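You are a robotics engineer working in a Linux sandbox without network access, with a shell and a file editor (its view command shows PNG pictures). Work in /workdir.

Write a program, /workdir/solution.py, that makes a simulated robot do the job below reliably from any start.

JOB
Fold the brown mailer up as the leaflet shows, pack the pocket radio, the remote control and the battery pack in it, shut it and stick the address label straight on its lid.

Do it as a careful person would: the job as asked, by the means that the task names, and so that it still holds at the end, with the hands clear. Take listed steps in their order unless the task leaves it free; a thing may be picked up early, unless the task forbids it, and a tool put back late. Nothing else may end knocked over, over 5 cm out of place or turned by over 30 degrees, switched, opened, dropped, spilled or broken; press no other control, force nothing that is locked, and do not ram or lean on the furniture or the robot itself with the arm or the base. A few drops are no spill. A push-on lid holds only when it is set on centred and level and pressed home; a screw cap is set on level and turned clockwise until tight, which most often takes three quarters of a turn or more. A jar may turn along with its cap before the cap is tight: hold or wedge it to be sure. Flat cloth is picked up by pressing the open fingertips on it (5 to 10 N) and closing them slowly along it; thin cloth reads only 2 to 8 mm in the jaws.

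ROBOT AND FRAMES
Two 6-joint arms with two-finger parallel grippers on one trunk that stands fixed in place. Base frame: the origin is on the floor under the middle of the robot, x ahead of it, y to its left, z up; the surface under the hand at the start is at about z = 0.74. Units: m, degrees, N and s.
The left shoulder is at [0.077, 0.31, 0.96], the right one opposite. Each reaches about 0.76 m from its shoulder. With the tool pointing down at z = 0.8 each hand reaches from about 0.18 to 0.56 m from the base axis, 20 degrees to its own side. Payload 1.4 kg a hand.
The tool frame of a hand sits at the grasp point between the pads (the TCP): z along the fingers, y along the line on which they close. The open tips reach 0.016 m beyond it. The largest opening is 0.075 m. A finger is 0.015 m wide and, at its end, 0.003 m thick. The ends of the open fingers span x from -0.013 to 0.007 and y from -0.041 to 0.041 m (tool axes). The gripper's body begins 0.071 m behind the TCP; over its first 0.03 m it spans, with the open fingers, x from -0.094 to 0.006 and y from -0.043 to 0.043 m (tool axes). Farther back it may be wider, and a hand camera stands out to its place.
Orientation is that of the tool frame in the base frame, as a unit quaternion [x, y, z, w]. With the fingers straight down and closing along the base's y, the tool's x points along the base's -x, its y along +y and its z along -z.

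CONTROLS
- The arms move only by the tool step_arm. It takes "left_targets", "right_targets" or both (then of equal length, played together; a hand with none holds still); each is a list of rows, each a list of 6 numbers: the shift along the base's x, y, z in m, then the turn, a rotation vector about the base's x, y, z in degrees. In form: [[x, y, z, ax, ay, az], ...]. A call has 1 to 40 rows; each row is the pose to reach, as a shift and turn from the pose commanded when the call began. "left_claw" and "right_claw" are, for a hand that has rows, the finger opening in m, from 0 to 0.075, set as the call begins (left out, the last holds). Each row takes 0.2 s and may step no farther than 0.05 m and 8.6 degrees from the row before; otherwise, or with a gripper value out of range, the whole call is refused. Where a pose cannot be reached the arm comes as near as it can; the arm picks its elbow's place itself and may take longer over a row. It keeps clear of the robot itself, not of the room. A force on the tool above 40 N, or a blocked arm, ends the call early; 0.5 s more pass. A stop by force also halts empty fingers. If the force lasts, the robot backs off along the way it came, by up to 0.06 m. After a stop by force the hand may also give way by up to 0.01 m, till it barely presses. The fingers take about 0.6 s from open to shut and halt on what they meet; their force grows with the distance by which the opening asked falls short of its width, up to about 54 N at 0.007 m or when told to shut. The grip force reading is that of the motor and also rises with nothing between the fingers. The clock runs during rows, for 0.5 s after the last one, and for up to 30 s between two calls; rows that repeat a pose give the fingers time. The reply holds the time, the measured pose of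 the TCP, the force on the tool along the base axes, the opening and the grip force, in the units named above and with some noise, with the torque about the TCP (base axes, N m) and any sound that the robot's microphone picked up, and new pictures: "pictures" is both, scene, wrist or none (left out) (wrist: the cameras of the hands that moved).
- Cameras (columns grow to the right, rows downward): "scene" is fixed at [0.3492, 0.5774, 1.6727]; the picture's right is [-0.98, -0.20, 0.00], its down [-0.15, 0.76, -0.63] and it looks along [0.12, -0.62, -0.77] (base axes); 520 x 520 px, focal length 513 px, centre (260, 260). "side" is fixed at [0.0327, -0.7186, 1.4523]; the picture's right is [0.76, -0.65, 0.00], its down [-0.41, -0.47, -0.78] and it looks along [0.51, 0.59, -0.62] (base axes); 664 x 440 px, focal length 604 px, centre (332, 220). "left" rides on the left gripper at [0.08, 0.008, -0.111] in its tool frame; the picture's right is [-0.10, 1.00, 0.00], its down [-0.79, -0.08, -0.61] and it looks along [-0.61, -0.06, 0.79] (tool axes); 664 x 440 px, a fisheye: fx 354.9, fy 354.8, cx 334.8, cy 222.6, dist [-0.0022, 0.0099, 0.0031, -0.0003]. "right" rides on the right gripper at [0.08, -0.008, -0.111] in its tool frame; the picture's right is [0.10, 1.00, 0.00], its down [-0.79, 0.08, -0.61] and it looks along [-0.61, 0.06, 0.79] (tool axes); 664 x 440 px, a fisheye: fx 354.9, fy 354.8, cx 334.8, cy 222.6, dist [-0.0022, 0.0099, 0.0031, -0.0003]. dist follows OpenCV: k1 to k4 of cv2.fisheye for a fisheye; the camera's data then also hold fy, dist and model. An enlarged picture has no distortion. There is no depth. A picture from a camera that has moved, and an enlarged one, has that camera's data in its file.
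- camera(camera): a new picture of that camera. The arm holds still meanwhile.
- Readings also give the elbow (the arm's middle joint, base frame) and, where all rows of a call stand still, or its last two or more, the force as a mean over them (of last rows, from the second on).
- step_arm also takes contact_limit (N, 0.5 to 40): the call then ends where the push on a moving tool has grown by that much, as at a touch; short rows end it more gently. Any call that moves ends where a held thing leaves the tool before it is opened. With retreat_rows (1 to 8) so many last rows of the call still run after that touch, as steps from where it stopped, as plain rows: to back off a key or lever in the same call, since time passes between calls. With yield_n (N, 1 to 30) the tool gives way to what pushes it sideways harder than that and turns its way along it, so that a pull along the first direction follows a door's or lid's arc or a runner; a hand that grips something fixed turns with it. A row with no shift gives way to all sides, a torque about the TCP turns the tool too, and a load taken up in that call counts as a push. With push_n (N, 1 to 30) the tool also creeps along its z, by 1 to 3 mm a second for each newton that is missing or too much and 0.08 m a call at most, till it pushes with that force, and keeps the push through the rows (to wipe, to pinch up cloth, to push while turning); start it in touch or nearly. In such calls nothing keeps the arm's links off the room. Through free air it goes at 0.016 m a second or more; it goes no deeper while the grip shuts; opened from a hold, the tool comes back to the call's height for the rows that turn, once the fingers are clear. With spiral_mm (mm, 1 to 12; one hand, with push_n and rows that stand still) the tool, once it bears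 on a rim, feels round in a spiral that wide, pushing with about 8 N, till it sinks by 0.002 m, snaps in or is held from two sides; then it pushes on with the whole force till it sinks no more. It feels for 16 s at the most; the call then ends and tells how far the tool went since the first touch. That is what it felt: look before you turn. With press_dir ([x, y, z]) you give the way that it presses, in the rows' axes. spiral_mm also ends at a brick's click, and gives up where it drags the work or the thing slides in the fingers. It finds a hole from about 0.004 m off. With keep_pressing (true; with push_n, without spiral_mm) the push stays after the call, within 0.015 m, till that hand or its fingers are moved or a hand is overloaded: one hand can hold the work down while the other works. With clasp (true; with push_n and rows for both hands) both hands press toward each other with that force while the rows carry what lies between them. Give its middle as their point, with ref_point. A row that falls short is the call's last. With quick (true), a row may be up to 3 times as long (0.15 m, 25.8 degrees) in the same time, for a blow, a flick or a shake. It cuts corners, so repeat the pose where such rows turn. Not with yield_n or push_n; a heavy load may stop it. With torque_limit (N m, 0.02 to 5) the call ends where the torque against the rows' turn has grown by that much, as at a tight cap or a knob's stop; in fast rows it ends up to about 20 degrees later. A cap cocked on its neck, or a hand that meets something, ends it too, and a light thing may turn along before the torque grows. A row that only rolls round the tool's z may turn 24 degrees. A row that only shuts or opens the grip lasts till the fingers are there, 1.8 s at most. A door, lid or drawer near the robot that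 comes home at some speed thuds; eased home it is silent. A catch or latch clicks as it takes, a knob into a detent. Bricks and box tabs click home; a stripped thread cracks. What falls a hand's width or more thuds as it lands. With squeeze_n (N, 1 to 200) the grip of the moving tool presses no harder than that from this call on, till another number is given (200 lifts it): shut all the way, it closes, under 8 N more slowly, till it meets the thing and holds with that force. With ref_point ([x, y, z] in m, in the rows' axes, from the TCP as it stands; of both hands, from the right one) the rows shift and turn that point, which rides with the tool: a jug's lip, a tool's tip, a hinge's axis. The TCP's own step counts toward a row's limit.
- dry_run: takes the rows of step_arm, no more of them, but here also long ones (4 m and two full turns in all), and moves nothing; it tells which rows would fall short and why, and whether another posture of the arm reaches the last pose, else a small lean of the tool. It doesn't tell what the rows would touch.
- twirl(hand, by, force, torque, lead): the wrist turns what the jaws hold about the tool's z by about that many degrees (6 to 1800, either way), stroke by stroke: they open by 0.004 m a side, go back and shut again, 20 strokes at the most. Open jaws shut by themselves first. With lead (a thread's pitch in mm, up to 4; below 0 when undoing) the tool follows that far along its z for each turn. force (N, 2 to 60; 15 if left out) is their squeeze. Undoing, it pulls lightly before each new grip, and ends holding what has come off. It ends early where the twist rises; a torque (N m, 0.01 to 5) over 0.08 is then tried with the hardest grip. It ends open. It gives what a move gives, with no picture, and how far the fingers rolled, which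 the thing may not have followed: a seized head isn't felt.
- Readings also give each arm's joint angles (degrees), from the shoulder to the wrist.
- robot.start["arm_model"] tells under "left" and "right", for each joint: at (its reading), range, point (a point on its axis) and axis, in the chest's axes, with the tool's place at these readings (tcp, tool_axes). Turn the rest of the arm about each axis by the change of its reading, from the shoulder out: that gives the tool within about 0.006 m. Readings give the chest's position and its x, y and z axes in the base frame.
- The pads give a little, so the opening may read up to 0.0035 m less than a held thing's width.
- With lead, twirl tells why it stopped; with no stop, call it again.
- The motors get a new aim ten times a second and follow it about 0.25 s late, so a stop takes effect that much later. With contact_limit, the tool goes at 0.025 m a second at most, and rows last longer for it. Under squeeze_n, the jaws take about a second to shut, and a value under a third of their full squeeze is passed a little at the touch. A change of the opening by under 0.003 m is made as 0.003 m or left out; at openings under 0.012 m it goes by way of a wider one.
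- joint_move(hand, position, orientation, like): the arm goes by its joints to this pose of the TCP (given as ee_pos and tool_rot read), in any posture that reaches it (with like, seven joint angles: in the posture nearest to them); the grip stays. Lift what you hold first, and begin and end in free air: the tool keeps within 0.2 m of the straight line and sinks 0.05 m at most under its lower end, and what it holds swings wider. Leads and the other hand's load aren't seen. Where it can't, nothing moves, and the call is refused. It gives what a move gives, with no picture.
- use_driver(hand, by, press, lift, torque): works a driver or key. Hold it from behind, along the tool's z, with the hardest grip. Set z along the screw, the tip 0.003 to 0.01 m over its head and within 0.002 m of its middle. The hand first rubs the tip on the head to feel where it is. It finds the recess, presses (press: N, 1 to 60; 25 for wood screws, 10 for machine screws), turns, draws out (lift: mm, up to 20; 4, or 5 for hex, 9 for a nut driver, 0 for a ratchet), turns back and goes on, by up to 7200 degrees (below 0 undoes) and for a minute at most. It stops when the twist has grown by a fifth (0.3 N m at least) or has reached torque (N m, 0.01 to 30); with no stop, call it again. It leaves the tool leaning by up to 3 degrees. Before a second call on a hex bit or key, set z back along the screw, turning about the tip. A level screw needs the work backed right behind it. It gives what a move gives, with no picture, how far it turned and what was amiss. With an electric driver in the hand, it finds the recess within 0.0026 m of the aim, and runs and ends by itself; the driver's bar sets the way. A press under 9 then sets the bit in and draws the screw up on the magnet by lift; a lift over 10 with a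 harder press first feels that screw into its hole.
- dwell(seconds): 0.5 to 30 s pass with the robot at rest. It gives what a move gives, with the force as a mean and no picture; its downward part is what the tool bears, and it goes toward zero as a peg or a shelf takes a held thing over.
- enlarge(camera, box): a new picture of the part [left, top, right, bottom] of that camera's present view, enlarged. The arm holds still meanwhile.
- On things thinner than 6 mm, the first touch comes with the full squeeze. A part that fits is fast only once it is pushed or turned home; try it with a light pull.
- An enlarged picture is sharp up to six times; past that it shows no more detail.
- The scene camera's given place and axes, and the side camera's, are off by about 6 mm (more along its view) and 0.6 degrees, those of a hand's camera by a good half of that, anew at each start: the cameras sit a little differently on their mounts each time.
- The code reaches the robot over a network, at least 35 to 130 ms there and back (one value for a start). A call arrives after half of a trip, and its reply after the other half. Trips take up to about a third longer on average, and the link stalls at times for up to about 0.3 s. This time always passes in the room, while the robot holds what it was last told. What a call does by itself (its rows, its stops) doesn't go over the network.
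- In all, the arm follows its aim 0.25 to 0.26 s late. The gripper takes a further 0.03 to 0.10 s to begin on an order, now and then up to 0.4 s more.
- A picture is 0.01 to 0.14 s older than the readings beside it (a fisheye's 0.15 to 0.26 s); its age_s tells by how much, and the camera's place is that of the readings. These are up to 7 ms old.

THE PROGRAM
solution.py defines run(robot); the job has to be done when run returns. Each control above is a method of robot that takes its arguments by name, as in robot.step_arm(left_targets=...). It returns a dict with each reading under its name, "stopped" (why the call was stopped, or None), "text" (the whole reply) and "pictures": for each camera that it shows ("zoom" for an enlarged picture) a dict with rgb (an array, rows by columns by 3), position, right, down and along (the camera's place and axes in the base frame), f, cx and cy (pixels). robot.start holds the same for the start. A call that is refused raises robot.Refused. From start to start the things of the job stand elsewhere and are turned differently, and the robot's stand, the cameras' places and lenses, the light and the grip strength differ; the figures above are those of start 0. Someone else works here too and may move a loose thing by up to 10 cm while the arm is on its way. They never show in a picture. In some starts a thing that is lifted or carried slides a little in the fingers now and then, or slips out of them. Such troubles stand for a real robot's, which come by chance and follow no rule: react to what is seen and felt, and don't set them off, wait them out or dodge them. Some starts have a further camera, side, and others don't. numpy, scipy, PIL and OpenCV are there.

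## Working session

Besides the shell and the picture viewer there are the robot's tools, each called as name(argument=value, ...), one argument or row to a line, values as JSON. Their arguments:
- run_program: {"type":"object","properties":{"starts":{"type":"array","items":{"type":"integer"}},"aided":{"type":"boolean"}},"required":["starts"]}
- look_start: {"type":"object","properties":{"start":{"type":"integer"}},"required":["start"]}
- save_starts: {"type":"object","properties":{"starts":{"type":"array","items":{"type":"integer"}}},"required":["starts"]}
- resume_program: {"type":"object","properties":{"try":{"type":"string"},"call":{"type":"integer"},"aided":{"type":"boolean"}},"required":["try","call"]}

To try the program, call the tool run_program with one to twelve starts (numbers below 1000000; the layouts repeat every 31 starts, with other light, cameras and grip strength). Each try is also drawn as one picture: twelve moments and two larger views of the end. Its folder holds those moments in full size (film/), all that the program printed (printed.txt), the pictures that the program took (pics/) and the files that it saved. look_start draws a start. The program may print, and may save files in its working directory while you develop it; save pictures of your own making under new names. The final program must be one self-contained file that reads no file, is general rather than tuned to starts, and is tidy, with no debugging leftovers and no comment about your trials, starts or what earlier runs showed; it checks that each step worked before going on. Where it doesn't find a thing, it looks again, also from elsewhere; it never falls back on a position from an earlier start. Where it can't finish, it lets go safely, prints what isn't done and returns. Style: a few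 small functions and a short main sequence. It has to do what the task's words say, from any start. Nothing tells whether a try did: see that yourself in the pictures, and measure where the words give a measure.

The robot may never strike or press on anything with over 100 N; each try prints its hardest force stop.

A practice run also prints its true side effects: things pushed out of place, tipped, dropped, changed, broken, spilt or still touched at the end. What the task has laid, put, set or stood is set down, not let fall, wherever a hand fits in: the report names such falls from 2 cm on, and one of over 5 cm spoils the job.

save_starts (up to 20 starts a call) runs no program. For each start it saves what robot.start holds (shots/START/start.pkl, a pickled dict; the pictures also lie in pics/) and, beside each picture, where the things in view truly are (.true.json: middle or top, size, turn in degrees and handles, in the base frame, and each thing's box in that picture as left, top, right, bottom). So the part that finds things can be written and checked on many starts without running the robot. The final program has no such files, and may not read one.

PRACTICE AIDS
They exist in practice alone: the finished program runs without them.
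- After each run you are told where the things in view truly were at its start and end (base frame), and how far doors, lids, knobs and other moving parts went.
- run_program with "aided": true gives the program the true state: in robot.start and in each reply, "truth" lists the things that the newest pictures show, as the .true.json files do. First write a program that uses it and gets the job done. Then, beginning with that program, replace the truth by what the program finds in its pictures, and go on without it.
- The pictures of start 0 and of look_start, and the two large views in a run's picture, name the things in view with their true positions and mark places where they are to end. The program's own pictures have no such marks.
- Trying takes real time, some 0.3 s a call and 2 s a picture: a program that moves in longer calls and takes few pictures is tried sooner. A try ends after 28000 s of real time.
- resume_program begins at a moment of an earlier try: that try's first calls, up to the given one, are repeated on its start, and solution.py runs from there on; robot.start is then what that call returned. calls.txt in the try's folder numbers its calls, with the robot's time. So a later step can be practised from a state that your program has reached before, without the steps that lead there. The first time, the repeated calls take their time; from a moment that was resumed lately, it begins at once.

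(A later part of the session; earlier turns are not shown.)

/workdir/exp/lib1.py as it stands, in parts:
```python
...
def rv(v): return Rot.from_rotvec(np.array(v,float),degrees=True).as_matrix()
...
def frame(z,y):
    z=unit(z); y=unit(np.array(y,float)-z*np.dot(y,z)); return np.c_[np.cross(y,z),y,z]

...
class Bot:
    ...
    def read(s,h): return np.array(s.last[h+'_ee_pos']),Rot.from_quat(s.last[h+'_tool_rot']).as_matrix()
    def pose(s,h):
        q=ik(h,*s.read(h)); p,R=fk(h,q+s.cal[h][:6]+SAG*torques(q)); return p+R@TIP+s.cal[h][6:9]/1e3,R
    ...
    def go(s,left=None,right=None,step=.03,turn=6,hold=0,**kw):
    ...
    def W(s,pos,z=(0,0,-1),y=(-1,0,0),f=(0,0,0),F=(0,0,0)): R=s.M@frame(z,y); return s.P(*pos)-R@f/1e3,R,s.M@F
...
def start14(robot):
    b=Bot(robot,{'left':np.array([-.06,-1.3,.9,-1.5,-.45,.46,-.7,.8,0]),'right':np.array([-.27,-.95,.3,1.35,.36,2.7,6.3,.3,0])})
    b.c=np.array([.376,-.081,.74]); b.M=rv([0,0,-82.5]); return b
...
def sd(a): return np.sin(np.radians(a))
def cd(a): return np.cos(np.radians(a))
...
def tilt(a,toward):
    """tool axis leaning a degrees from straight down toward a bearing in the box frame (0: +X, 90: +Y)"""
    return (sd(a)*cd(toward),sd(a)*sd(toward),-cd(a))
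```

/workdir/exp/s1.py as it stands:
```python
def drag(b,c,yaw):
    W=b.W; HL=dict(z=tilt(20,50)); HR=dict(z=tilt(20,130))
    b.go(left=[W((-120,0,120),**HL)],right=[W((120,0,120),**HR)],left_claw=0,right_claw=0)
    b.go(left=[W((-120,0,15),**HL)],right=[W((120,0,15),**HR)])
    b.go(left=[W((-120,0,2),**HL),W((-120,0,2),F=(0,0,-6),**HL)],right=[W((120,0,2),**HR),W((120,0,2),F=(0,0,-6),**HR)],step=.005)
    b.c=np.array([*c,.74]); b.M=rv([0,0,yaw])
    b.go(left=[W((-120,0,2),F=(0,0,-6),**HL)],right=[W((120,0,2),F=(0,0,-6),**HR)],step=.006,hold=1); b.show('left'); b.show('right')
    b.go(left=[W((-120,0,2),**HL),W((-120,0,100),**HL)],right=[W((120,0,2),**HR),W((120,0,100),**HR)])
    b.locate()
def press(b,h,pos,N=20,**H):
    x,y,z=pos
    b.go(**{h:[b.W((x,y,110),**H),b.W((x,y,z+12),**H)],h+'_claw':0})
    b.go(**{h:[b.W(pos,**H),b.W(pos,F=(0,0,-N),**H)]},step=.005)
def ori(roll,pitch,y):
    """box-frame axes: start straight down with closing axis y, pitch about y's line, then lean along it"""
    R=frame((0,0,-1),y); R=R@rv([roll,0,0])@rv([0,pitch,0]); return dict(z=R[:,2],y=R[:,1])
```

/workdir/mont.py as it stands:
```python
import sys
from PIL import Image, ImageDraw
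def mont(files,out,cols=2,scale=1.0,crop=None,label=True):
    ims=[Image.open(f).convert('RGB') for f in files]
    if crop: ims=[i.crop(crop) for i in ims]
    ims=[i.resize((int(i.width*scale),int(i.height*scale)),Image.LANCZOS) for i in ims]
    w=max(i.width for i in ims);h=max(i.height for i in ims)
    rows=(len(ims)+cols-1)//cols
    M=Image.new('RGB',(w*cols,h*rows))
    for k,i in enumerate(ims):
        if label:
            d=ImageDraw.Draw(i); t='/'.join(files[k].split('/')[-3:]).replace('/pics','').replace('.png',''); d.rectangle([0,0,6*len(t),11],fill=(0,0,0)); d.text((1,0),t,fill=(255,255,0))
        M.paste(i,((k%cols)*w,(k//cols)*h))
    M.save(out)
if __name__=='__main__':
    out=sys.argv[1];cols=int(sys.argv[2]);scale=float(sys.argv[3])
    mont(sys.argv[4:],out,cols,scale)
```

run_program(
  starts=[14],
  aided=true,
)

```text
start 14: the program ran to its end; ended at 68 s after 39 calls; force stops 0; side effects: ml box is still touched; picture: runs/016_start14/film.png
truly, at the start (base frame, m): brown mailer middle [0.376, -0.081, 0.741], turned -82.0 degrees; pocket radio middle [0.334, 0.216, 0.748], turned -82.0 degrees; brown mailer inside top [0.38, -0.08, 0.743], turned -82.0 degrees; remote control middle [0.462, 0.275, 0.748], turned -116.0 degrees; battery pack middle [0.545, 0.192, 0.748], turned -96.0 degrees; address label middle [0.449, -0.428, 0.815], turned -71.0 degrees; brown mailer front wall middle [0.289, -0.093, 0.741], turned to 0.0 degrees (shut 90.0, open 0.0); brown mailer right front ear middle [0.306, -0.21, 0.741], turned to -0.0 degrees (shut 90.0, open 0.0); brown mailer right outer wall middle [0.393, -0.212, 0.741], turned to -0.0 degrees (shut 90.0, open 0.0); brown mailer left front ear middle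 [0.274, 0.025, 0.741], turned to -0.0 degrees (shut 90.0, open 0.0); brown mailer right wall top middle [0.398, -0.249, 0.741], turned to 0.0 degrees (shut 90.0, open 0.0); brown mailer back wall middle [0.463, -0.069, 0.741], turned to -0.0 degrees (shut 90.0, open 0.0); brown mailer left outer wall middle [0.358, 0.05, 0.741], turned to -0.0 degrees (shut 90.0, open 0.0); brown mailer right back ear middle [0.477, -0.187, 0.741], turned to 0.0 degrees (shut 90.0, open 0.0); brown mailer right inner wall middle [0.403, -0.286, 0.741], turned to 0.0 degrees (shut 90.0, open 0.0); brown mailer left wall top middle [0.353, 0.087, 0.741], turned to 0.0 degrees (shut 90.0, open 0.0)
truly, at the end (base frame, m): brown mailer middle [0.378, -0.085, 0.741], turned -82.0 degrees; pocket radio middle [0.334, 0.216, 0.748], turned -82.0 degrees; brown mailer inside top [0.382, -0.084, 0.743], turned -82.0 degrees; remote control middle [0.462, 0.275, 0.748], turned -116.0 degrees; battery pack middle [0.545, 0.192, 0.748], turned -96.0 degrees; address label middle [0.449, -0.428, 0.815], turned -71.0 degrees; brown mailer left outer wall middle [0.36, 0.047, 0.742], turned to 0.0 degrees (shut 90.0, open 0.0); brown mailer left back ear middle [0.448, 0.045, 0.742], turned to 0.0 degrees (shut 90.0, open 0.0); brown mailer left wall top middle [0.355, 0.084, 0.742], turned to -0.0 degrees (shut 90.0, open 0.0); brown mailer front wall middle [0.291, -0.096, 0.742], turned to 0.0 degrees (shut 90.0, open 0.0); brown mailer right front ear middle [0.308, -0.214, 0.742], turned to 0.0 degrees (shut 90.0, open 0.0); brown mailer back wall middle [0.465, -0.073, 0.741], turned to 0.0 degrees (shut 90.0, open 0.0); brown mailer left front ear middle [0.276, 0.022, 0.742], turned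 to 0.0 degrees (shut 90.0, open 0.0); brown mailer right outer wall middle [0.396, -0.216, 0.742], turned to -0.0 degrees (shut 90.0, open 0.0); brown mailer left inner wall middle [0.35, 0.12, 0.742], turned to -0.0 degrees (shut 90.0, open 0.0); brown mailer right wall top middle [0.401, -0.253, 0.742], turned to -0.0 degrees (shut 90.0, open 0.0)
truly, parts that move: brown mailer front wall turns from 90 (shut) to 0 (open) degrees: 0 at the start, 0 to 0 on the way, 0 at the end; brown mailer right front ear turns from 90 (shut) to 0 (open) degrees: -0 at the start, -0 to -0 on the way, 0 at the end; brown mailer right outer wall turns from 90 (shut) to 0 (open) degrees: -0 at the start, -0 to -0 on the way, -0 at the end; brown mailer left front ear turns from 90 (shut) to 0 (open) degrees: -0 at the start, -0 to -0 on the way, 0 at the end; brown mailer right wall top turns from 90 (shut) to 0 (open) degrees: 0 at the start, 0 to 0 on the way, -0 at the end; brown mailer back wall turns from 90 (shut) to 0 (open) degrees: -0 at the start, -0 to -0 on the way, 0 at the end; brown mailer left outer wall turns from 90 (shut) to 0 (open) degrees: -0 at the start, -0 to -0 on the way, 0 at the end; brown mailer right back ear turns from 90 (shut) to 0 (open) degrees: 0 at the start, 0 to 0 on the way, 0 at the end
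 r tip [  47.1 -113.1    3.7] err [  7.1 -10.9  -2.5] F [ -3. -14.  -0.] op 0.0409
 >  M[1 0 1]/-82/0
8 r tip [  48.1 -112.7    9.4] err [  8.1 -11.1  -6.1] F [ -3. -12. -11.] op 0.0412
 >  M[1 0 1]/-82/0
20 r tip [ 35.  -23.3  70.7] err [-5.  74.8 41.4] F [ 0.  0. -2.] op 0.04
 >  M[1 0 1]/-82/0
40 r tip [ 46.9 -43.4  65.6] err [ 6.9 43.  16.1] F [-1. -0. -1.] op 0.04
 >  M[1 0 1]/-82/0
 >  M[1 0 1]/-82/0
70 r tip [ 55.8 -55.9  57.6] err [ 0.8 -0.2 -0.8] F [-0. -1.  0.] op 0.04
 >  M[3 1 1]/-82/0
rest >  M[3 1 1]/-82/0
90 r tip [ 55.9 -37.1  60.8] err [ 0.9 -0.5 -1.7] F [ 0. -4.  0.] op 0.04
 >  M[3 2 1]/-82/0
rest >  M[3 2 1]/-82/0
110 r tip [ 56.1 -18.6  59.4] err [ 1.1 -1.2 -0.4] F [ 0. -3.  0.] op 0.04
 >  M[3 2 1]/-82/0
rest >  M[3 2 1]/-82/0
125 r tip [55.9 -3.8 51.6] err [ 0.9  0.4 -1.9] F [ 1. -2.  0.] op 0.04
 >  M[3 2 1]/-82/0
rest >  M[3 2 1]/-82/0
140 r tip [56.6  6.3 43.5] err [ 1.6 -0.7 -0.5] F [ 0. -2.  2.] op 0.04
 >  M[3 2 1]/-82/0
rest >  M[3 2 1]/-82/0
later >  M[4 1 1]/-82/0
```

```bash
cd /workdir; ls runs/016_start14/pics | head -20; python3 mont.py v/a.png 3 0.6 $(ls runs/016_start14/pics/*zoom*.png | head -3)
```

```text
000_left.json
000_left.png
000_right.json
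000_right.png
000_scene.json
000_scene.png
000_side.json
000_side.png
009_zoom.json
009_zoom.png
011_zoom.json
011_zoom.png
014_zoom.json
014_zoom.png
016_zoom.json
016_zoom.png
018_zoom.json
018_zoom.png
023_zoom.json
023_zoom.png
```

View /workdir/v/a.png

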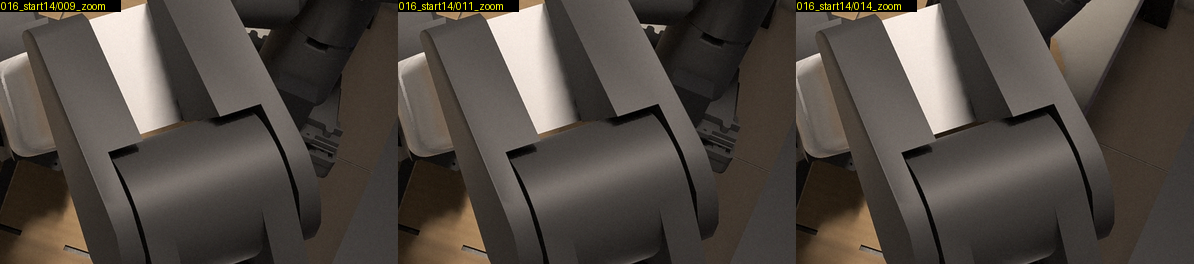

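```bash
cd /workdir; cat >> exp/s1.py <<'E'
def peek(b,h,tag='',box=(190,200,490,400)):
    r=b.r.enlarge(camera=h,box=list(box)); o=''
    for t in r.get('truth',[]):
        if 'now' in t and abs(t['now'])>.6: o+=' %s=%.0f'%(''.join(w[:1] if w in('left','right') else w[:2] for w in t['name'].split()[2:]),t['now'])
    p,R=b.pose(h); print(tag,'tip',np.round(b.M.T@(p-b.c)*1e3,1),'rot',np.round(Rot.from_matrix(b.M.T@R@b.aim[h][1].T@b.M).as_rotvec(degrees=True),1),'F',np.round(b.M.T@b.last[h+'_ft_force']),o)
E
cat > exp/e5.py <<'E'
def run(robot):
    b=start14(robot); W=b.W
    HL=dict(z=tilt(40,0),y=(0,1,0))
    press(b,'left',(-5,18,2),**HL)
    for roll,pitch,N in ((15,20,14),(25,0,14)):
        R=rv([roll,0,0])@rv([0,pitch,0])@frame((0,0,-1),(0,-1,0))
        H=dict(z=R[:,2],y=R[:,1],f=(0,20,0))
        b.go(right=[W((40,-140,120),**H)],right_claw=.04)
        b.go(right=[W((40,-136,30),**H)]); b.go(right=[W((40,-133,1),F=(0,0,-2),**H)],step=.006); peek(b,'right','down')
        b.go(right=[W((40,-120,1),F=(0,0,-2),**H)],step=.004); peek(b,'right','seat')
        b.go(right=[W((40,-121.5,1),F=(0,N,-3),**H)],step=.004); peek(b,'right','load')
        for t in (4,8,12,18,26):
            b.go(right=[W((40,-54-67.5*cd(t),1+67.5*sd(t)),F=(0,N*cd(t),-N*sd(t)),**H)],step=.003); peek(b,'right',t)
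            if (b.M.T@(b.pose('right')[0]-b.c))[1]>-.075: break
        b.go(right=[W((40,-100,60),**H)])
E
./mk e5
```

```text
dry ok 24 calls
```

run_program(
  starts=[14],
  aided=true,
)

```text
start 14: the program ran to its end; ended at 33 s after 30 calls; force stops 0; side effects: ml box is still touched; picture: runs/017_start14/film.png
truly, at the start (base frame, m): brown mailer middle [0.376, -0.081, 0.741], turned -82.0 degrees; pocket radio middle [0.334, 0.216, 0.748], turned -82.0 degrees; brown mailer inside top [0.38, -0.08, 0.743], turned -82.0 degrees; remote control middle [0.462, 0.275, 0.748], turned -116.0 degrees; battery pack middle [0.545, 0.192, 0.748], turned -96.0 degrees; address label middle [0.449, -0.428, 0.815], turned -71.0 degrees; brown mailer front wall middle [0.289, -0.093, 0.741], turned to 0.0 degrees (shut 90.0, open 0.0); brown mailer right front ear middle [0.306, -0.21, 0.741], turned to -0.0 degrees (shut 90.0, open 0.0); brown mailer right outer wall middle [0.393, -0.212, 0.741], turned to -0.0 degrees (shut 90.0, open 0.0); brown mailer left front ear middle [0.274, 0.025, 0.741], turned to -0.0 degrees (shut 90.0, open 0.0); brown mailer right wall top middle [0.398, -0.249, 0.741], turned to 0.0 degrees (shut 90.0, open 0.0); brown mailer back wall middle [0.463, -0.069, 0.741], turned to -0.0 degrees (shut 90.0, open 0.0); brown mailer left outer wall middle [0.358, 0.05, 0.741], turned to -0.0 degrees (shut 90.0, open 0.0); brown mailer right back ear middle [0.477, -0.187, 0.741], turned to 0.0 degrees (shut 90.0, open 0.0); brown mailer right inner wall middle [0.403, -0.286, 0.741], turned to 0.0 degrees (shut 90.0, open 0.0); brown mailer left wall top middle [0.353, 0.087, 0.741], turned to 0.0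 degrees (shut 90.0, open 0.0)
truly, at the end (base frame, m): brown mailer middle [0.376, -0.082, 0.741], turned -82.0 degrees; pocket radio middle [0.334, 0.216, 0.748], turned -82.0 degrees; brown mailer inside top [0.38, -0.082, 0.743], turned -82.0 degrees; remote control middle [0.462, 0.275, 0.748], turned -116.0 degrees; battery pack middle [0.545, 0.192, 0.748], turned -96.0 degrees; address label middle [0.449, -0.428, 0.815], turned -71.0 degrees; brown mailer back wall middle [0.464, -0.07, 0.741], turned to 0.0 degrees (shut 90.0, open 0.0); brown mailer front wall middle [0.289, -0.094, 0.741], turned to 0.0 degrees (shut 90.0, open 0.0); brown mailer right front ear middle [0.306, -0.211, 0.742], turned to 0.0 degrees (shut 90.0, open 0.0); brown mailer left outer wall middle [0.358, 0.049, 0.741], turned to 0.0 degrees (shut 90.0, open 0.0); brown mailer left back ear middle [0.446, 0.047, 0.742], turned to 0.0 degrees (shut 90.0, open 0.0); brown mailer left front ear middle [0.275, 0.024, 0.742], turned to 0.0 degrees (shut 90.0, open 0.0); brown mailer right outer wall middle [0.394, -0.213, 0.741], turned to 0.0 degrees (shut 90.0, open 0.0); brown mailer right back ear middle [0.478, -0.188, 0.742], turned to 0.0 degrees (shut 90.0, open 0.0); brown mailer left wall top middle [0.353, 0.086, 0.742], turned to -0.0 degrees (shut 90.0, open 0.0); brown mailer lid middle [0.549, -0.059, 0.742], turned to -0.0 degrees (shut 90.0, open 0.0)
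truly, parts that move: brown mailer front wall turns from 90 (shut) to 0 (open) degrees: 0 at the start, 0 to 0 on the way, 0 at the end; brown mailer right front ear turns from 90 (shut) to 0 (open) degrees: -0 at the start, -0 to -0 on the way, 0 at the end; brown mailer right outer wall turns from 90 (shut) to 0 (open) degrees: -0 at the start, -0 to -0 on the way, 0 at the end; brown mailer left front ear turns from 90 (shut) to 0 (open) degrees: -0 at the start, -0 to -0 on the way, 0 at the end; brown mailer right wall top turns from 90 (shut) to 0 (open) degrees: 0 at the start, 0 to 0 on the way, -0 at the end; brown mailer back wall turns from 90 (shut) to 0 (open) degrees: -0 at the start, -0 to -0 on the way, 0 at the end; brown mailer left outer wall turns from 90 (shut) to 0 (open) degrees: -0 at the start, -0 to -0 on the way, 0 at the end; brown mailer right back ear turns from 90 (shut) to 0 (open) degrees: 0 at the start, 0 to 0 on the way, 0 at the end
down tip [  44.4 -119.9    2.2] rot [-1.3 -0.5  0.1] F [-1. -2.  1.] 
seat tip [  44.9 -118.     2.4] rot [-3.5 -1.1 -0.1] F [ 2. -8. 12.] 
load tip [  46.4 -114.2    3.6] rot [-2.8 -1.3 -0.2] F [ -0. -12.   3.] 
4 tip [  46.2 -113.5    4.9] rot [-3.2 -1.6 -0.1] F [ -2.  -8. -10.] 
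8 tip [ 29.7 -45.7  47.4] rot [10.4  1.  -1.3] F [-1.  1. -1.] 
down tip [  44.3 -120.5    6.1] rot [-1.3 -0.3 -0.3] F [-0. -1.  2.] 
seat tip [  44.6 -118.     1.8] rot [-3.6 -0.4  0.3] F [ 0. -5.  4.] 
load tip [  45.5 -115.3    3.2] rot [-3.2 -0.6  0.1] F [  0. -12.  -3.] 
4 tip [  45.3 -114.7    5.5] rot [-3.8 -0.7 -0.1] F [ -3. -10. -12.] 
8 tip [  45.1 -114.6   10.1] rot [-4.1 -0.6  0.1] F [ -1. -10.  -9.] 
12 tip [ 24.6 -60.7  50.2] rot [ 8.3  2.6 -0.9] F [ 0.  1. -0.]
```

```bash
cd /workdir; python3 mont.py v/a.png 4 0.55 $(ls runs/017_start14/pics/*zoom*.png | head -11)
```

```text
(no output)
```

View /workdir/v/a.png

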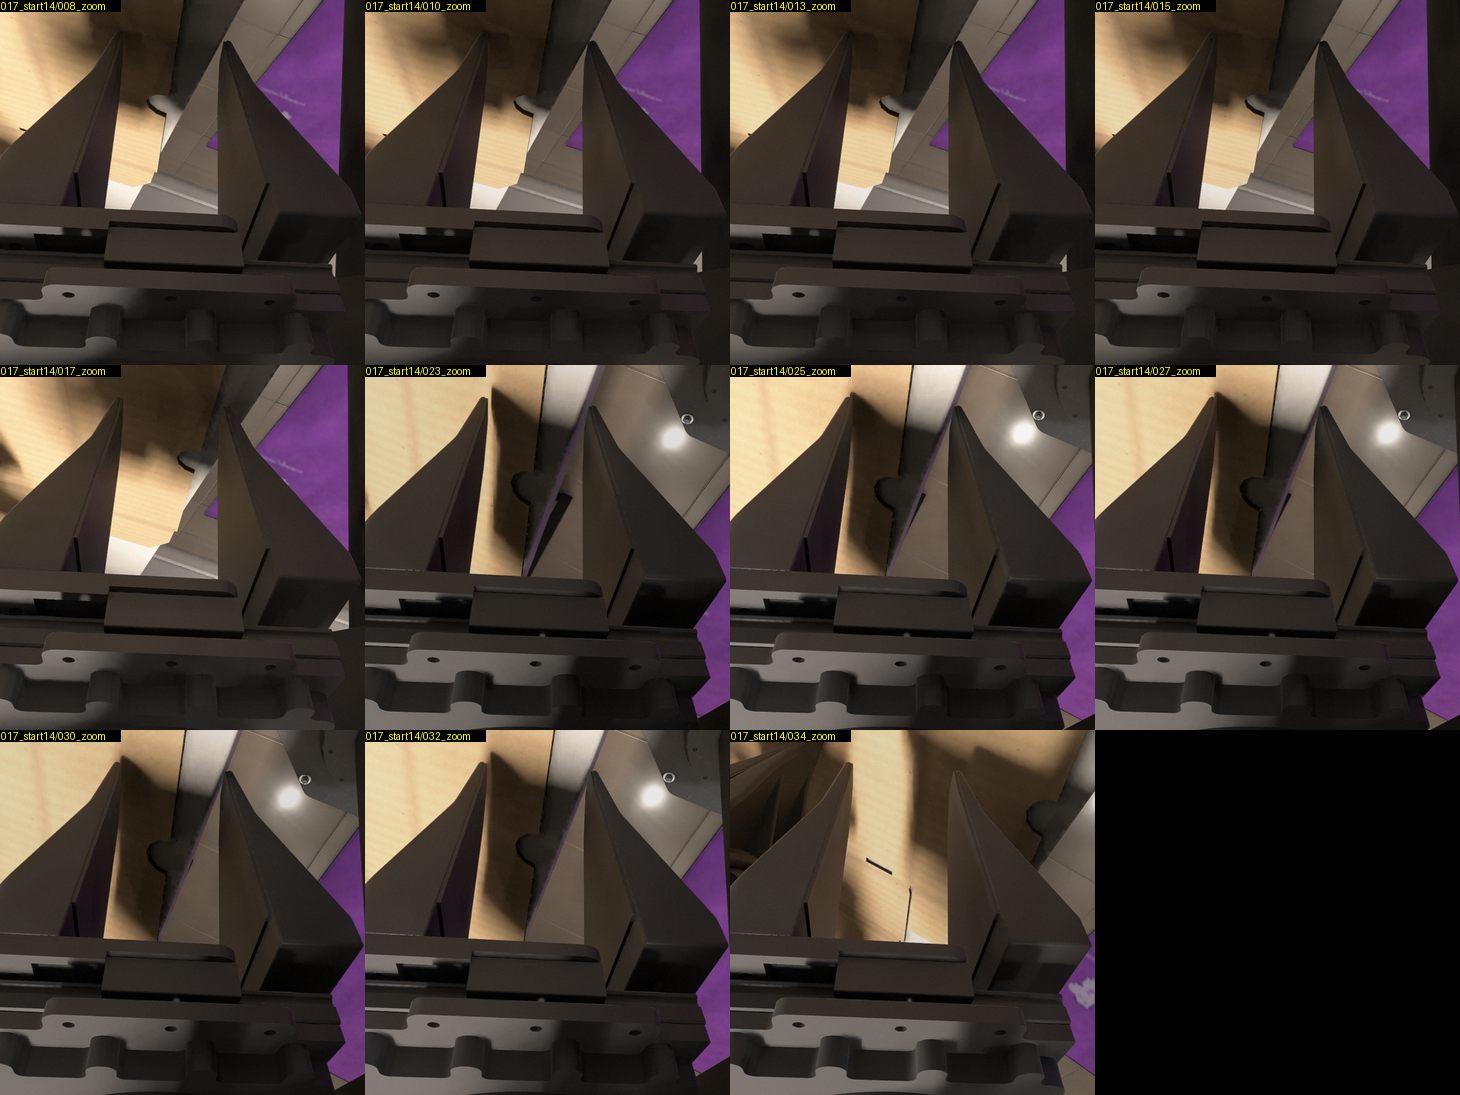

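```bash
cd /workdir; python3 - <<'E'
s=open('exp/s1.py').read()
s=s.replace("def peek(b,h,tag='',box=(190,200,490,400)):","def peek(b,h,tag='',box=(230,150,430,300),f=(0,0,0)):").replace("np.round(b.M.T@(p-b.c)*1e3,1),'rot'","np.round(b.M.T@((p-b.c)*1e3+R@f),1),'rot'")
open('exp/s1.py','w').write(s)
E
cat > exp/e5.py <<'E'
def run(robot):
    b=start14(robot); W=b.W
    HL=dict(z=tilt(40,0),y=(0,1,0)); f=(0,20,0)
    press(b,'left',(-5,18,2),**HL)
    R=rv([15,0,0])@rv([0,20,0])@frame((0,0,-1),(0,-1,0)); N=14
    H=dict(z=R[:,2],y=R[:,1],f=f)
    b.go(right=[W((40,-140,120),**H)],right_claw=.04)
    b.go(right=[W((40,-126,30),**H)]); b.go(right=[W((40,-125,1),F=(0,0,-2),**H)],step=.006); peek(b,'right','down',f=f)
    b.go(right=[W((40,-120,1),F=(0,0,-2),**H),W((40,-121.5,1),F=(0,N,-3),**H)],step=.004); peek(b,'right','load',f=f)
    for t in (8,20,40):
        b.go(right=[W((40,-54-67.5*cd(t),1+67.5*sd(t)),F=(0,N*cd(t),-N*sd(t)),**H)],step=.003); peek(b,'right',t,f=f)
        if (b.M.T@(b.pose('right')[0]-b.c))[1]>-.065: return
    arc=lambda t,r=54,d=4,X=40:(X,-54-r*cd(t)-d*sd(t),1.3+r*sd(t)-d*cd(t))
    b.go(right=[W((40,-54-67.5*cd(t),1+67.5*sd(t)),**H),W(arc(45,r=58,d=2),**H)],step=.005); peek(b,'right',f=f)
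    b.go(left=[W((-5,18,2),**HL),W((-5,18,20),**HL),W((-70,18,14),**HL)]); b.go(left=[W((-70,18,2),**HL),W((-70,18,2),F=(0,0,-20),**HL)],step=.005)
    t0=45
    for t in (70,90,110,125,140):
        b.go(right=[W(arc(u,r=56,d=2,X=55),**H) for u in np.arange(t0,t+1,5)],step=.008); peek(b,'right',t,f=f)
        t0=t-50
        b.go(right=[W(arc(u,r=56,d=2,X=55),**H) for u in np.arange(t,t0-1,-5)],step=.008,right_claw=.075); peek(b,'right','rest',f=f,box=(130,50,530,350))
        b.go(right=[W(arc(t0,r=56,d=2,X=55),**H)],right_claw=.04)
    robot.dwell(seconds=10); peek(b,'right','later',f=f,box=(130,50,530,350))
E
./mk e5
```

```text
dry ok 10 calls
```

run_program(
  starts=[14],
  aided=true,
)

```text
start 14: the program ran to its end; ended at 18 s after 10 calls; force stops 0; side effects: ml box is still touched; picture: runs/018_start14/film.png
truly, at the start (base frame, m): brown mailer middle [0.376, -0.081, 0.741], turned -82.0 degrees; pocket radio middle [0.334, 0.216, 0.748], turned -82.0 degrees; brown mailer inside top [0.38, -0.08, 0.743], turned -82.0 degrees; remote control middle [0.462, 0.275, 0.748], turned -116.0 degrees; battery pack middle [0.545, 0.192, 0.748], turned -96.0 degrees; address label middle [0.449, -0.428, 0.815], turned -71.0 degrees; brown mailer front wall middle [0.289, -0.093, 0.741], turned to 0.0 degrees (shut 90.0, open 0.0); brown mailer right front ear middle [0.306, -0.21, 0.741], turned to -0.0 degrees (shut 90.0, open 0.0); brown mailer right outer wall middle [0.393, -0.212, 0.741], turned to -0.0 degrees (shut 90.0, open 0.0); brown mailer left front ear middle [0.274, 0.025, 0.741], turned to -0.0 degrees (shut 90.0, open 0.0); brown mailer right wall top middle [0.398, -0.249, 0.741], turned to 0.0 degrees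 (shut 90.0, open 0.0); brown mailer back wall middle [0.463, -0.069, 0.741], turned to -0.0 degrees (shut 90.0, open 0.0); brown mailer left outer wall middle [0.358, 0.05, 0.741], turned to -0.0 degrees (shut 90.0, open 0.0); brown mailer right back ear middle [0.477, -0.187, 0.741], turned to 0.0 degrees (shut 90.0, open 0.0); brown mailer right inner wall middle [0.403, -0.286, 0.741], turned to 0.0 degrees (shut 90.0, open 0.0); brown mailer left wall top middle [0.353, 0.087, 0.741], turned to 0.0 degrees (shut 90.0, open 0.0)
truly, at the end (base frame, m): brown mailer middle [0.378, -0.082, 0.741], turned -82.0 degrees; pocket radio middle [0.334, 0.216, 0.748], turned -82.0 degrees; brown mailer inside top [0.382, -0.081, 0.743], turned -82.0 degrees; remote control middle [0.462, 0.275, 0.748], turned -116.0 degrees; battery pack middle [0.545, 0.192, 0.748], turned -96.0 degrees; address label middle [0.449, -0.428, 0.815], turned -71.0 degrees; brown mailer back wall middle [0.465, -0.069, 0.741], turned to 0.0 degrees (shut 90.0, open 0.0); brown mailer front wall middle [0.291, -0.094, 0.741], turned to 0.0 degrees (shut 90.0, open 0.0); brown mailer right front ear middle [0.309, -0.211, 0.742], turned to 0.1 degrees (shut 90.0, open 0.0); brown mailer left outer wall middle [0.36, 0.05, 0.742], turned to 0.1 degrees (shut 90.0, open 0.0); brown mailer left back ear middle [0.447, 0.048, 0.742], turned to 0.0 degrees (shut 90.0, open 0.0); brown mailer right outer wall middle [0.397, -0.213, 0.742], turned to 0.2 degrees (shut 90.0, open 0.0); brown mailer left front ear middle [0.276, 0.024, 0.742], turned to 0.0 degrees (shut 90.0, open 0.0); brown mailer right back ear middle [0.481, -0.187, 0.742], turned to 0.0 degrees (shut 90.0, open 0.0); brown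 mailer left wall top middle [0.354, 0.087, 0.742], turned to -0.0 degrees (shut 90.0, open 0.0); brown mailer right wall top middle [0.402, -0.25, 0.742], turned to -0.0 degrees (shut 90.0, open 0.0)
truly, parts that move: brown mailer front wall turns from 90 (shut) to 0 (open) degrees: 0 at the start, 0 to 0 on the way, 0 at the end; brown mailer right front ear turns from 90 (shut) to 0 (open) degrees: -0 at the start, -0 to 0.1 on the way, 0.1 at the end; brown mailer right outer wall turns from 90 (shut) to 0 (open) degrees: -0 at the start, -0 to 0.2 on the way, 0.2 at the end; brown mailer left front ear turns from 90 (shut) to 0 (open) degrees: -0 at the start, -0 to -0 on the way, 0 at the end; brown mailer right wall top turns from 90 (shut) to 0 (open) degrees: 0 at the start, 0 to 0 on the way, -0 at the end; brown mailer back wall turns from 90 (shut) to 0 (open) degrees: -0 at the start, -0 to -0 on the way, 0 at the end; brown mailer left outer wall turns from 90 (shut) to 0 (open) degrees: -0 at the start, -0 to 0.1 on the way, 0.1 at the end; brown mailer right back ear turns from 90 (shut) to 0 (open) degrees: 0 at the start, 0 to 0 on the way, 0 at the end
down tip [  44.  -131.2    4.3] rot [-1.2 -0.6 -0.2] F [ 3. -8. 20.] 
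load tip [ 35.3 -74.3  23.1] rot [ 9.4  0.2 -1.3] F [-0. -1.  1.] 
8 tip [ 28.6 -49.2  44.6] rot [14.4  1.2 -1.5] F [-1.  0. -2.]
```

```bash
cd /workdir; python3 mont.py v/a.png 3 0.7 $(ls runs/018_start14/pics/*zoom*.png | head -3)
```

```text
(no output)
```

View /workdir/v/a.png

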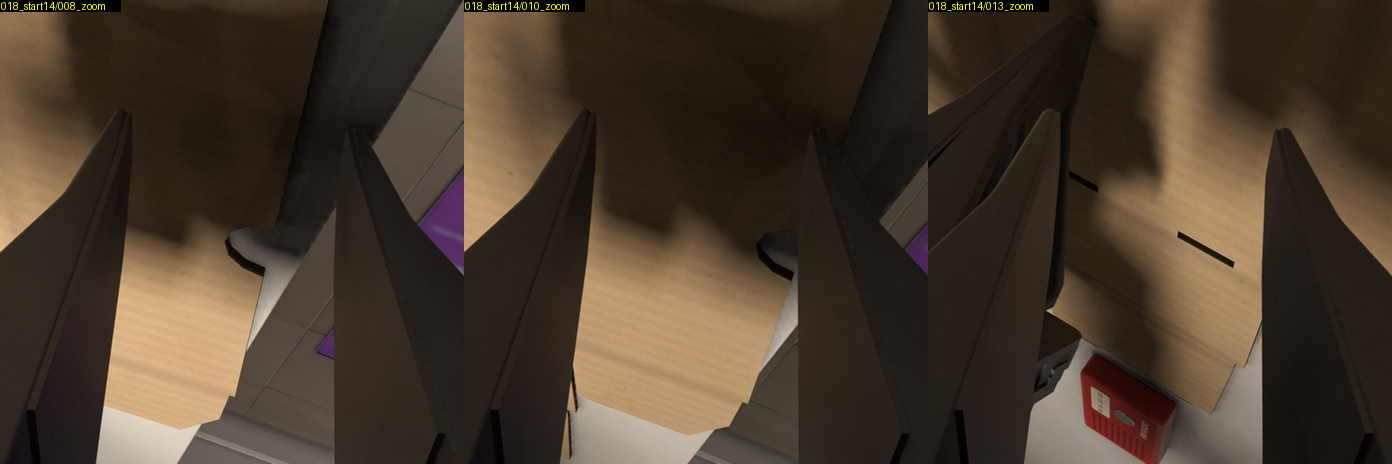

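```bash
cd /workdir; cat > exp/e5.py <<'E'
def run(robot):
    b=start14(robot); W=b.W
    HL=dict(z=tilt(40,0),y=(0,1,0)); f=(0,20,0)
    press(b,'left',(-5,18,2),**HL)
    R=rv([20,0,0])@rv([0,20,0])@frame((0,0,-1),(0,-1,0))
    H=dict(z=R[:,2],y=R[:,1],f=f)
    b.go(right=[W((40,-140,120),**H)],right_claw=.04)
    b.go(right=[W((40,-126,30),**H)]); b.go(right=[W((40,-125,3),**H)],step=.006); peek(b,'right','down',f=f)
    b.go(right=[W((40,-110,3),**H)],step=.004); peek(b,'right','seat',f=f)
    b.go(right=[W((40,-90,5),**H)],step=.004); peek(b,'right','load',f=f)
    for y,z in ((-88,15),(-86,25),(-82,35),(-76,45),(-72,52)):
        b.go(right=[W((40,y,z),**H)],step=.003); peek(b,'right',(y,z),f=f)
    arc=lambda t,r=54,d=4,X=40:(X,-54-r*cd(t)-d*sd(t),1.3+r*sd(t)-d*cd(t))
    b.go(right=[W(arc(45,r=58,d=2),**H)],step=.005); peek(b,'right',f=f)
    b.go(left=[W((-5,18,2),**HL),W((-5,18,20),**HL),W((-70,18,14),**HL)]); b.go(left=[W((-70,18,2),**HL),W((-70,18,2),F=(0,0,-20),**HL)],step=.005)
    t0=45
    for t in (70,90,110,125,140):
        b.go(right=[W(arc(u,r=56,d=2,X=55),**H) for u in np.arange(t0,t+1,5)],step=.008); peek(b,'right',t,f=f)
        t0=t-50
        b.go(right=[W(arc(u,r=56,d=2,X=55),**H) for u in np.arange(t,t0-1,-5)],step=.008,right_claw=.075); peek(b,'right','rest',f=f,box=(130,50,530,350))
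        b.go(right=[W(arc(t0,r=56,d=2,X=55),**H)],right_claw=.04)
    robot.dwell(seconds=10); peek(b,'right','later',f=f,box=(130,50,530,350))
E
./mk e5
```

```text
dry ok 51 calls
```

run_program(
  starts=[14],
  aided=true,
)

```text
start 14: the program ran to its end; ended at 81 s after 51 calls; force stops 1, the hardest at 40 N; side effects: none; picture: runs/019_start14/film.png
truly, at the start (base frame, m): brown mailer middle [0.376, -0.081, 0.741], turned -82.0 degrees; pocket radio middle [0.334, 0.216, 0.748], turned -82.0 degrees; brown mailer inside top [0.38, -0.08, 0.743], turned -82.0 degrees; remote control middle [0.462, 0.275, 0.748], turned -116.0 degrees; battery pack middle [0.545, 0.192, 0.748], turned -96.0 degrees; address label middle [0.449, -0.428, 0.815], turned -71.0 degrees; brown mailer front wall middle [0.289, -0.093, 0.741], turned to 0.0 degrees (shut 90.0, open 0.0); brown mailer right front ear middle [0.306, -0.21, 0.741], turned to -0.0 degrees (shut 90.0, open 0.0); brown mailer right outer wall middle [0.393, -0.212, 0.741], turned to -0.0 degrees (shut 90.0, open 0.0); brown mailer left front ear middle [0.274, 0.025, 0.741], turned to -0.0 degrees (shut 90.0, open 0.0); brown mailer right wall top middle [0.398, -0.249, 0.741], turned to 0.0 degrees (shut 90.0, open 0.0); brown mailer back wall middle [0.463, -0.069, 0.741], turned to -0.0 degrees (shut 90.0, open 0.0); brown mailer left outer wall middle [0.358, 0.05, 0.741], turned to -0.0 degrees (shut 90.0, open 0.0); brown mailer right back ear middle [0.477, -0.187, 0.741], turned to 0.0 degrees (shut 90.0, open 0.0); brown mailer right inner wall middle [0.403, -0.286, 0.741], turned to 0.0 degrees (shut 90.0, open 0.0); brown mailer left wall top middle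 [0.353, 0.087, 0.741], turned to 0.0 degrees (shut 90.0, open 0.0)
truly, at the end (base frame, m): brown mailer middle [0.38, -0.082, 0.742], turned -82.0 degrees; pocket radio middle [0.334, 0.216, 0.748], turned -82.0 degrees; brown mailer inside top [0.384, -0.081, 0.743], turned -82.0 degrees; remote control middle [0.462, 0.275, 0.748], turned -116.0 degrees; battery pack middle [0.545, 0.192, 0.748], turned -96.0 degrees; address label middle [0.449, -0.428, 0.815], turned -71.0 degrees; brown mailer left outer wall middle [0.36, 0.049, 0.742], turned to 0.0 degrees (shut 90.0, open 0.0); brown mailer left back ear middle [0.448, 0.048, 0.742], turned to 0.0 degrees (shut 90.0, open 0.0); brown mailer left wall top middle [0.355, 0.086, 0.742], turned to -0.0 degrees (shut 90.0, open 0.0); brown mailer right front ear middle [0.311, -0.212, 0.742], turned to 0.0 degrees (shut 90.0, open 0.0); brown mailer front wall middle [0.293, -0.095, 0.742], turned to 0.0 degrees (shut 90.0, open 0.0); brown mailer back wall middle [0.467, -0.069, 0.742], turned to -0.0 degrees (shut 90.0, open 0.0); brown mailer right outer wall middle [0.399, -0.213, 0.742], turned to 0.0 degrees (shut 90.0, open 0.0); brown mailer left front ear middle [0.277, 0.023, 0.742], turned to 0.0 degrees (shut 90.0, open 0.0); brown mailer left inner wall middle [0.35, 0.122, 0.742], turned to -0.0 degrees (shut 90.0, open 0.0); brown mailer right wall top middle [0.404, -0.25, 0.742], turned to -0.0 degrees (shut 90.0, open 0.0)
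truly, parts that move: brown mailer front wall turns from 90 (shut) to 0 (open) degrees: 0 at the start, 0 to 0 on the way, 0 at the end; brown mailer right front ear turns from 90 (shut) to 0 (open) degrees: -0 at the start, -0 to -0 on the way, 0 at the end; brown mailer right outer wall turns from 90 (shut) to 0 (open) degrees: -0 at the start, -0 to -0 on the way, 0 at the end; brown mailer left front ear turns from 90 (shut) to 0 (open) degrees: -0 at the start, -0 to -0 on the way, 0 at the end; brown mailer right wall top turns from 90 (shut) to 0 (open) degrees: 0 at the start, 0 to 0 on the way, -0 at the end; brown mailer back wall turns from 90 (shut) to 0 (open) degrees: -0 at the start, -0 to -0 on the way, -0 at the end; brown mailer left outer wall turns from 90 (shut) to 0 (open) degrees: -0 at the start, -0 to 0.1 on the way, 0 at the end; brown mailer right back ear turns from 90 (shut) to 0 (open) degrees: 0 at the start, 0 to 0 on the way, 0 at the end
down tip [  41.5 -126.1    5. ] rot [-0.4 -0.4 -0. ] F [ 0. -4. 12.] 
seat tip [  42.1 -124.8    4.7] rot [-3.2 -0.4 -0.1] F [  4. -10.  22.] 
load tip [  43.  -123.7    4.3] rot [-7.4 -0.1 -0.2] F [  4. -12.  27.] 
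STOP stopped in row 4 (left hand): the force on the tool passed its limit at 40 N (the readings are from after the stop); the commanded pose is now the measured one
(-88, 15) tip [  43.2 -124.     5.3] rot [-0. -0. -0.] F [ 0. -0. -0.] 
(-86, 25) tip [ 39.4 -79.2  27.1] rot [ 1.2  0.1 -0. ] F [-1. -1. -2.] 
(-82, 35) tip [ 39.9 -77.2  36.1] rot [ 1.   0.1 -0.2] F [-0. -1. -2.] 
(-76, 45) tip [ 40.  -71.1  45.7] rot [ 1.   0.  -0.4] F [ 1. -2. -1.] 
(-72, 52) tip [ 40.3 -67.4  52.9] rot [ 1.   0.  -0.4] F [-1. -1. -3.] 
 tip [ 39.9 -92.4  42.6] rot [ 1.  -0.1 -0. ] F [-1.  3. -1.] 
70 tip [ 56.1 -71.3  52.8] rot [ 0.6 -0.2 -0.2] F [-0. -2.  0.] 
rest tip [  56.4 -105.6   17.4] rot [ 0.4 -0.4  0.1] F [1. 0. 1.] 
90 tip [ 55.7 -51.6  56.6] rot [ 0.6 -0.3 -0.4] F [ 0. -2.  0.] 
rest tip [ 56.1 -95.8  35.4] rot [ 0.9 -0.4  0. ] F [ 1. -1.  3.] 
110 tip [ 57.  -33.3  53.3] rot [ 0.5 -0.4 -0.1] F [ 0. -3.  0.] 
rest tip [ 54.9 -80.5  49. ] rot [ 1.2 -0.3 -0.2] F [-1.  1. -1.] 
125 tip [ 56.  -19.3  48.6] rot [ 0.7 -0.3 -0.2] F [ 0. -2.  2.] 
rest tip [ 55.5 -66.1  56.8] rot [ 0.9 -0.1 -0.1] F [-1.  3. -1.] 
140 tip [56.3 -8.1 37.8] rot [ 0.6 -0.4 -0.3] F [ 1. -3.  2.] 
rest tip [ 55.7 -52.1  57.3] rot [ 1.  -0.2 -0.1] F [-1.  4. -1.] 
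later tip [ 55.7 -52.3  57.3] rot [ 1.1 -0.1 -0.1] F [-0.  2. -0.]
```

```bash
cd /workdir; python3 - <<'E'
s=open('exp/s1.py').read()
s+='''
def tip(b,h,f=(0,0,0)):
    p,R=b.pose(h); return b.M.T@((p-b.c)*1e3+R@f)
def angles(b,cam,box=(130,50,530,350)):
    r=b.r.enlarge(camera=cam,box=list(box))
    return ' '.join('%s=%.0f'%(''.join(w[:1] if w in('left','right') else w[:2] for w in t['name'].split()[2:]),t['now']) for t in r.get('truth',[]) if 'now' in t and abs(t['now'])>.6)
def hold(b,h,xy,N=12,**H):
    x,y=xy
    b.go(**{h:[b.W((x,y,110),**H),b.W((x,y,18),**H)],h+'_claw':0})
    b.go(**{h:[b.W((x,y,1),**H)]},step=.005); z=tip(b,h)[2]
    b.go(**{h:[b.W((x,y,z),F=(0,0,-N),**H)]}); print('hold',np.round(tip(b,h),1),np.round(b.M.T@b.last[h+'_ft_force']))
'''
open('exp/s1.py','w').write(s)
E
cat > exp/e5.py <<'E'
def run(robot):
    b=start14(robot); W=b.W
    HL=dict(z=tilt(40,0),y=(0,1,0)); f=(0,20,0)
    hold(b,'left',(-5,18),16,**HL)
    for roll,pitch,Fr,Ns in ((15,0,12,10),(25,0,12,10),(15,20,12,10),(25,20,12,10),(25,10,8,8),(5,0,12,10),(15,-15,12,10)):
        R=rv([roll,0,0])@rv([0,pitch,0])@frame((0,0,-1),(0,-1,0))
        H=dict(z=R[:,2],y=R[:,1],f=f); o=[]
        b.go(right=[W((45,-126,60),**H),W((45,-126,16),**H)],right_claw=.04); b.go(right=[W((45,-126,0),**H)],step=.005); o.append(tip(b,'right',f)); z=o[0][2]
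        b.go(right=[W((45,-121,z),F=(0,0,-Ns/2),**H),W((45,-121,z),F=(0,Fr,-Ns),**H)],step=.004); o.append(tip(b,'right',f))
        b.go(right=[W((45,-121,z),F=(0,Fr,-Ns/2),**H)]*2+[W((45,-121,z),F=(0,Fr,-1),**H)]*2); o.append(tip(b,'right',f)); y=min(o[-1][1],-117)
        b.go(right=[W((45,y,z+2),F=(0,Fr,2),**H),W((45,y+1,z+11),F=(0,Fr,1),**H)],step=.003); o.append(tip(b,'right',f))
        print((roll,pitch,Fr,Ns),*[np.round(p[1:],1) for p in o],angles(b,'right',(230,150,430,300)),np.round(b.M.T@b.last['right_ft_force']))
        b.go(right=[W((45,y,z+11),**H),W((45,-130,30),**H)],step=.006)
E
./mk e5
```

```text
dry ok 52 calls
```

run_program(
  starts=[14],
  aided=true,
)

```text
start 14: the program ran to its end; ended at 81 s after 52 calls; force stops 1, the hardest at 42 N; side effects: ml box is still touched; picture: runs/020_start14/film.png
truly, at the start (base frame, m): brown mailer middle [0.376, -0.081, 0.741], turned -82.0 degrees; pocket radio middle [0.334, 0.216, 0.748], turned -82.0 degrees; brown mailer inside top [0.38, -0.08, 0.743], turned -82.0 degrees; remote control middle [0.462, 0.275, 0.748], turned -116.0 degrees; battery pack middle [0.545, 0.192, 0.748], turned -96.0 degrees; address label middle [0.449, -0.428, 0.815], turned -71.0 degrees; brown mailer front wall middle [0.289, -0.093, 0.741], turned to 0.0 degrees (shut 90.0, open 0.0); brown mailer right front ear middle [0.306, -0.21, 0.741], turned to -0.0 degrees (shut 90.0, open 0.0); brown mailer right outer wall middle [0.393, -0.212, 0.741], turned to -0.0 degrees (shut 90.0, open 0.0); brown mailer left front ear middle [0.274, 0.025, 0.741], turned to -0.0 degrees (shut 90.0, open 0.0); brown mailer right wall top middle [0.398, -0.249, 0.741], turned to 0.0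 degrees (shut 90.0, open 0.0); brown mailer back wall middle [0.463, -0.069, 0.741], turned to -0.0 degrees (shut 90.0, open 0.0); brown mailer left outer wall middle [0.358, 0.05, 0.741], turned to -0.0 degrees (shut 90.0, open 0.0); brown mailer right back ear middle [0.477, -0.187, 0.741], turned to 0.0 degrees (shut 90.0, open 0.0); brown mailer right inner wall middle [0.403, -0.286, 0.741], turned to 0.0 degrees (shut 90.0, open 0.0); brown mailer left wall top middle [0.353, 0.087, 0.741], turned to 0.0 degrees (shut 90.0, open 0.0)
truly, at the end (base frame, m): brown mailer middle [0.399, -0.077, 0.741], turned -78.0 degrees; pocket radio middle [0.334, 0.216, 0.748], turned -82.0 degrees; brown mailer inside top [0.403, -0.077, 0.743], turned -78.0 degrees; remote control middle [0.462, 0.275, 0.748], turned -116.0 degrees; battery pack middle [0.545, 0.192, 0.748], turned -96.0 degrees; address label middle [0.449, -0.428, 0.815], turned -71.0 degrees; brown mailer front wall middle [0.313, -0.096, 0.742], turned to 0.1 degrees (shut 90.0, open 0.0); brown mailer back wall middle [0.485, -0.059, 0.742], turned to 0.0 degrees (shut 90.0, open 0.0); brown mailer right front ear middle [0.339, -0.212, 0.742], turned to 0.0 degrees (shut 90.0, open 0.0); brown mailer left outer wall middle [0.371, 0.052, 0.742], turned to 0.1 degrees (shut 90.0, open 0.0); brown mailer left back ear middle [0.458, 0.057, 0.742], turned to 0.0 degrees (shut 90.0, open 0.0); brown mailer left front ear middle [0.289, 0.02, 0.742], turned to 0.0 degrees (shut 90.0, open 0.0); brown mailer right outer wall middle [0.427, -0.207, 0.741], turned to -0.0 degrees (shut 90.0, open 0.0); brown mailer right back ear middle [0.509, -0.175, 0.742], turned to 0.0 degrees (shut 90.0, open 0.0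); brown mailer left wall top middle [0.363, 0.089, 0.742], turned to -0.0 degrees (shut 90.0, open 0.0); brown mailer lid middle [0.569, -0.04, 0.742], turned to -0.0 degrees (shut 90.0, open 0.0)
truly, parts that move: brown mailer front wall turns from 90 (shut) to 0 (open) degrees: 0 at the start, 0 to 0.8 on the way, 0.1 at the end; brown mailer right front ear turns from 90 (shut) to 0 (open) degrees: -0 at the start, -0 to -0 on the way, 0 at the end; brown mailer right outer wall turns from 90 (shut) to 0 (open) degrees: -0 at the start, -0 to 0.1 on the way, -0 at the end; brown mailer left front ear turns from 90 (shut) to 0 (open) degrees: -0 at the start, -0 to -0 on the way, 0 at the end; brown mailer right wall top turns from 90 (shut) to 0 (open) degrees: 0 at the start, 0 to 0 on the way, -0 at the end; brown mailer back wall turns from 90 (shut) to 0 (open) degrees: -0 at the start, -0 to -0 on the way, 0 at the end; brown mailer left outer wall turns from 90 (shut) to 0 (open) degrees: -0 at the start, -0 to 0.2 on the way, 0.1 at the end; brown mailer right back ear turns from 90 (shut) to 0 (open) degrees: 0 at the start, 0 to 0 on the way, 0 at the end
hold [-5.  17.3  4. ] [-0. -0. 16.]
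(15, 0, 12, 10) [-127.2    3.4] [-115.8    4.2] [-74.  20.] [-58.6  40.6] frwa=1 [-1.  1. -2.]
(25, 0, 12, 10) [-128.     3.9] [-95.4  14.8] [-78.2  28.1] [-67.3  43.2] frwa=1 [-0. -0. -2.]
(15, 20, 12, 10) [-127.5    4.6] [-78.7  19.8] [-57.5  34.5] [-46.1  51.4]  [ 1. -0. -1.]
(25, 20, 12, 10) [-129.1    4.9] [-95.2  17.6] [-66.9  36. ] [-54.1  55. ]  [-1. -0. -3.]
(25, 10, 8, 8) [-128.4    4.2] [-105.8   11.3] [-90.4  20. ] [-78.   38.4]  [-0.  0. -2.]
  ! right hand out of reach, approached as far as the arm can row 6 (row 6: the arm would meet the other arm; short by 0.012 m and 2.0 degrees)
  ! right hand out of reach, approached as far as the arm can row 1 (row 1: the arm would meet the other arm; short by 0.005 m and 1.0 degrees)
  ! right hand out of reach, approached as far as the arm can row 1 (row 1: the arm would meet the other arm; short by 0.006 m and 1.0 degrees)
(5, 0, 12, 10) [-127.6    2.8] [-109.7    3.2] [-109.7    3.2] [-109.7    3.2]  [ 1. -5.  5.]
STOP stopped in row 3 (right hand): the force on the tool passed its limit at 42 N (the readings are from after the stop); the commanded pose is now the measured one
(15, -15, 12, 10) [-162.5   -5. ] [-163.     1.2] [-134.5   -2. ] [-134.8    0.5]  [ 0. -8. -7.]
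```

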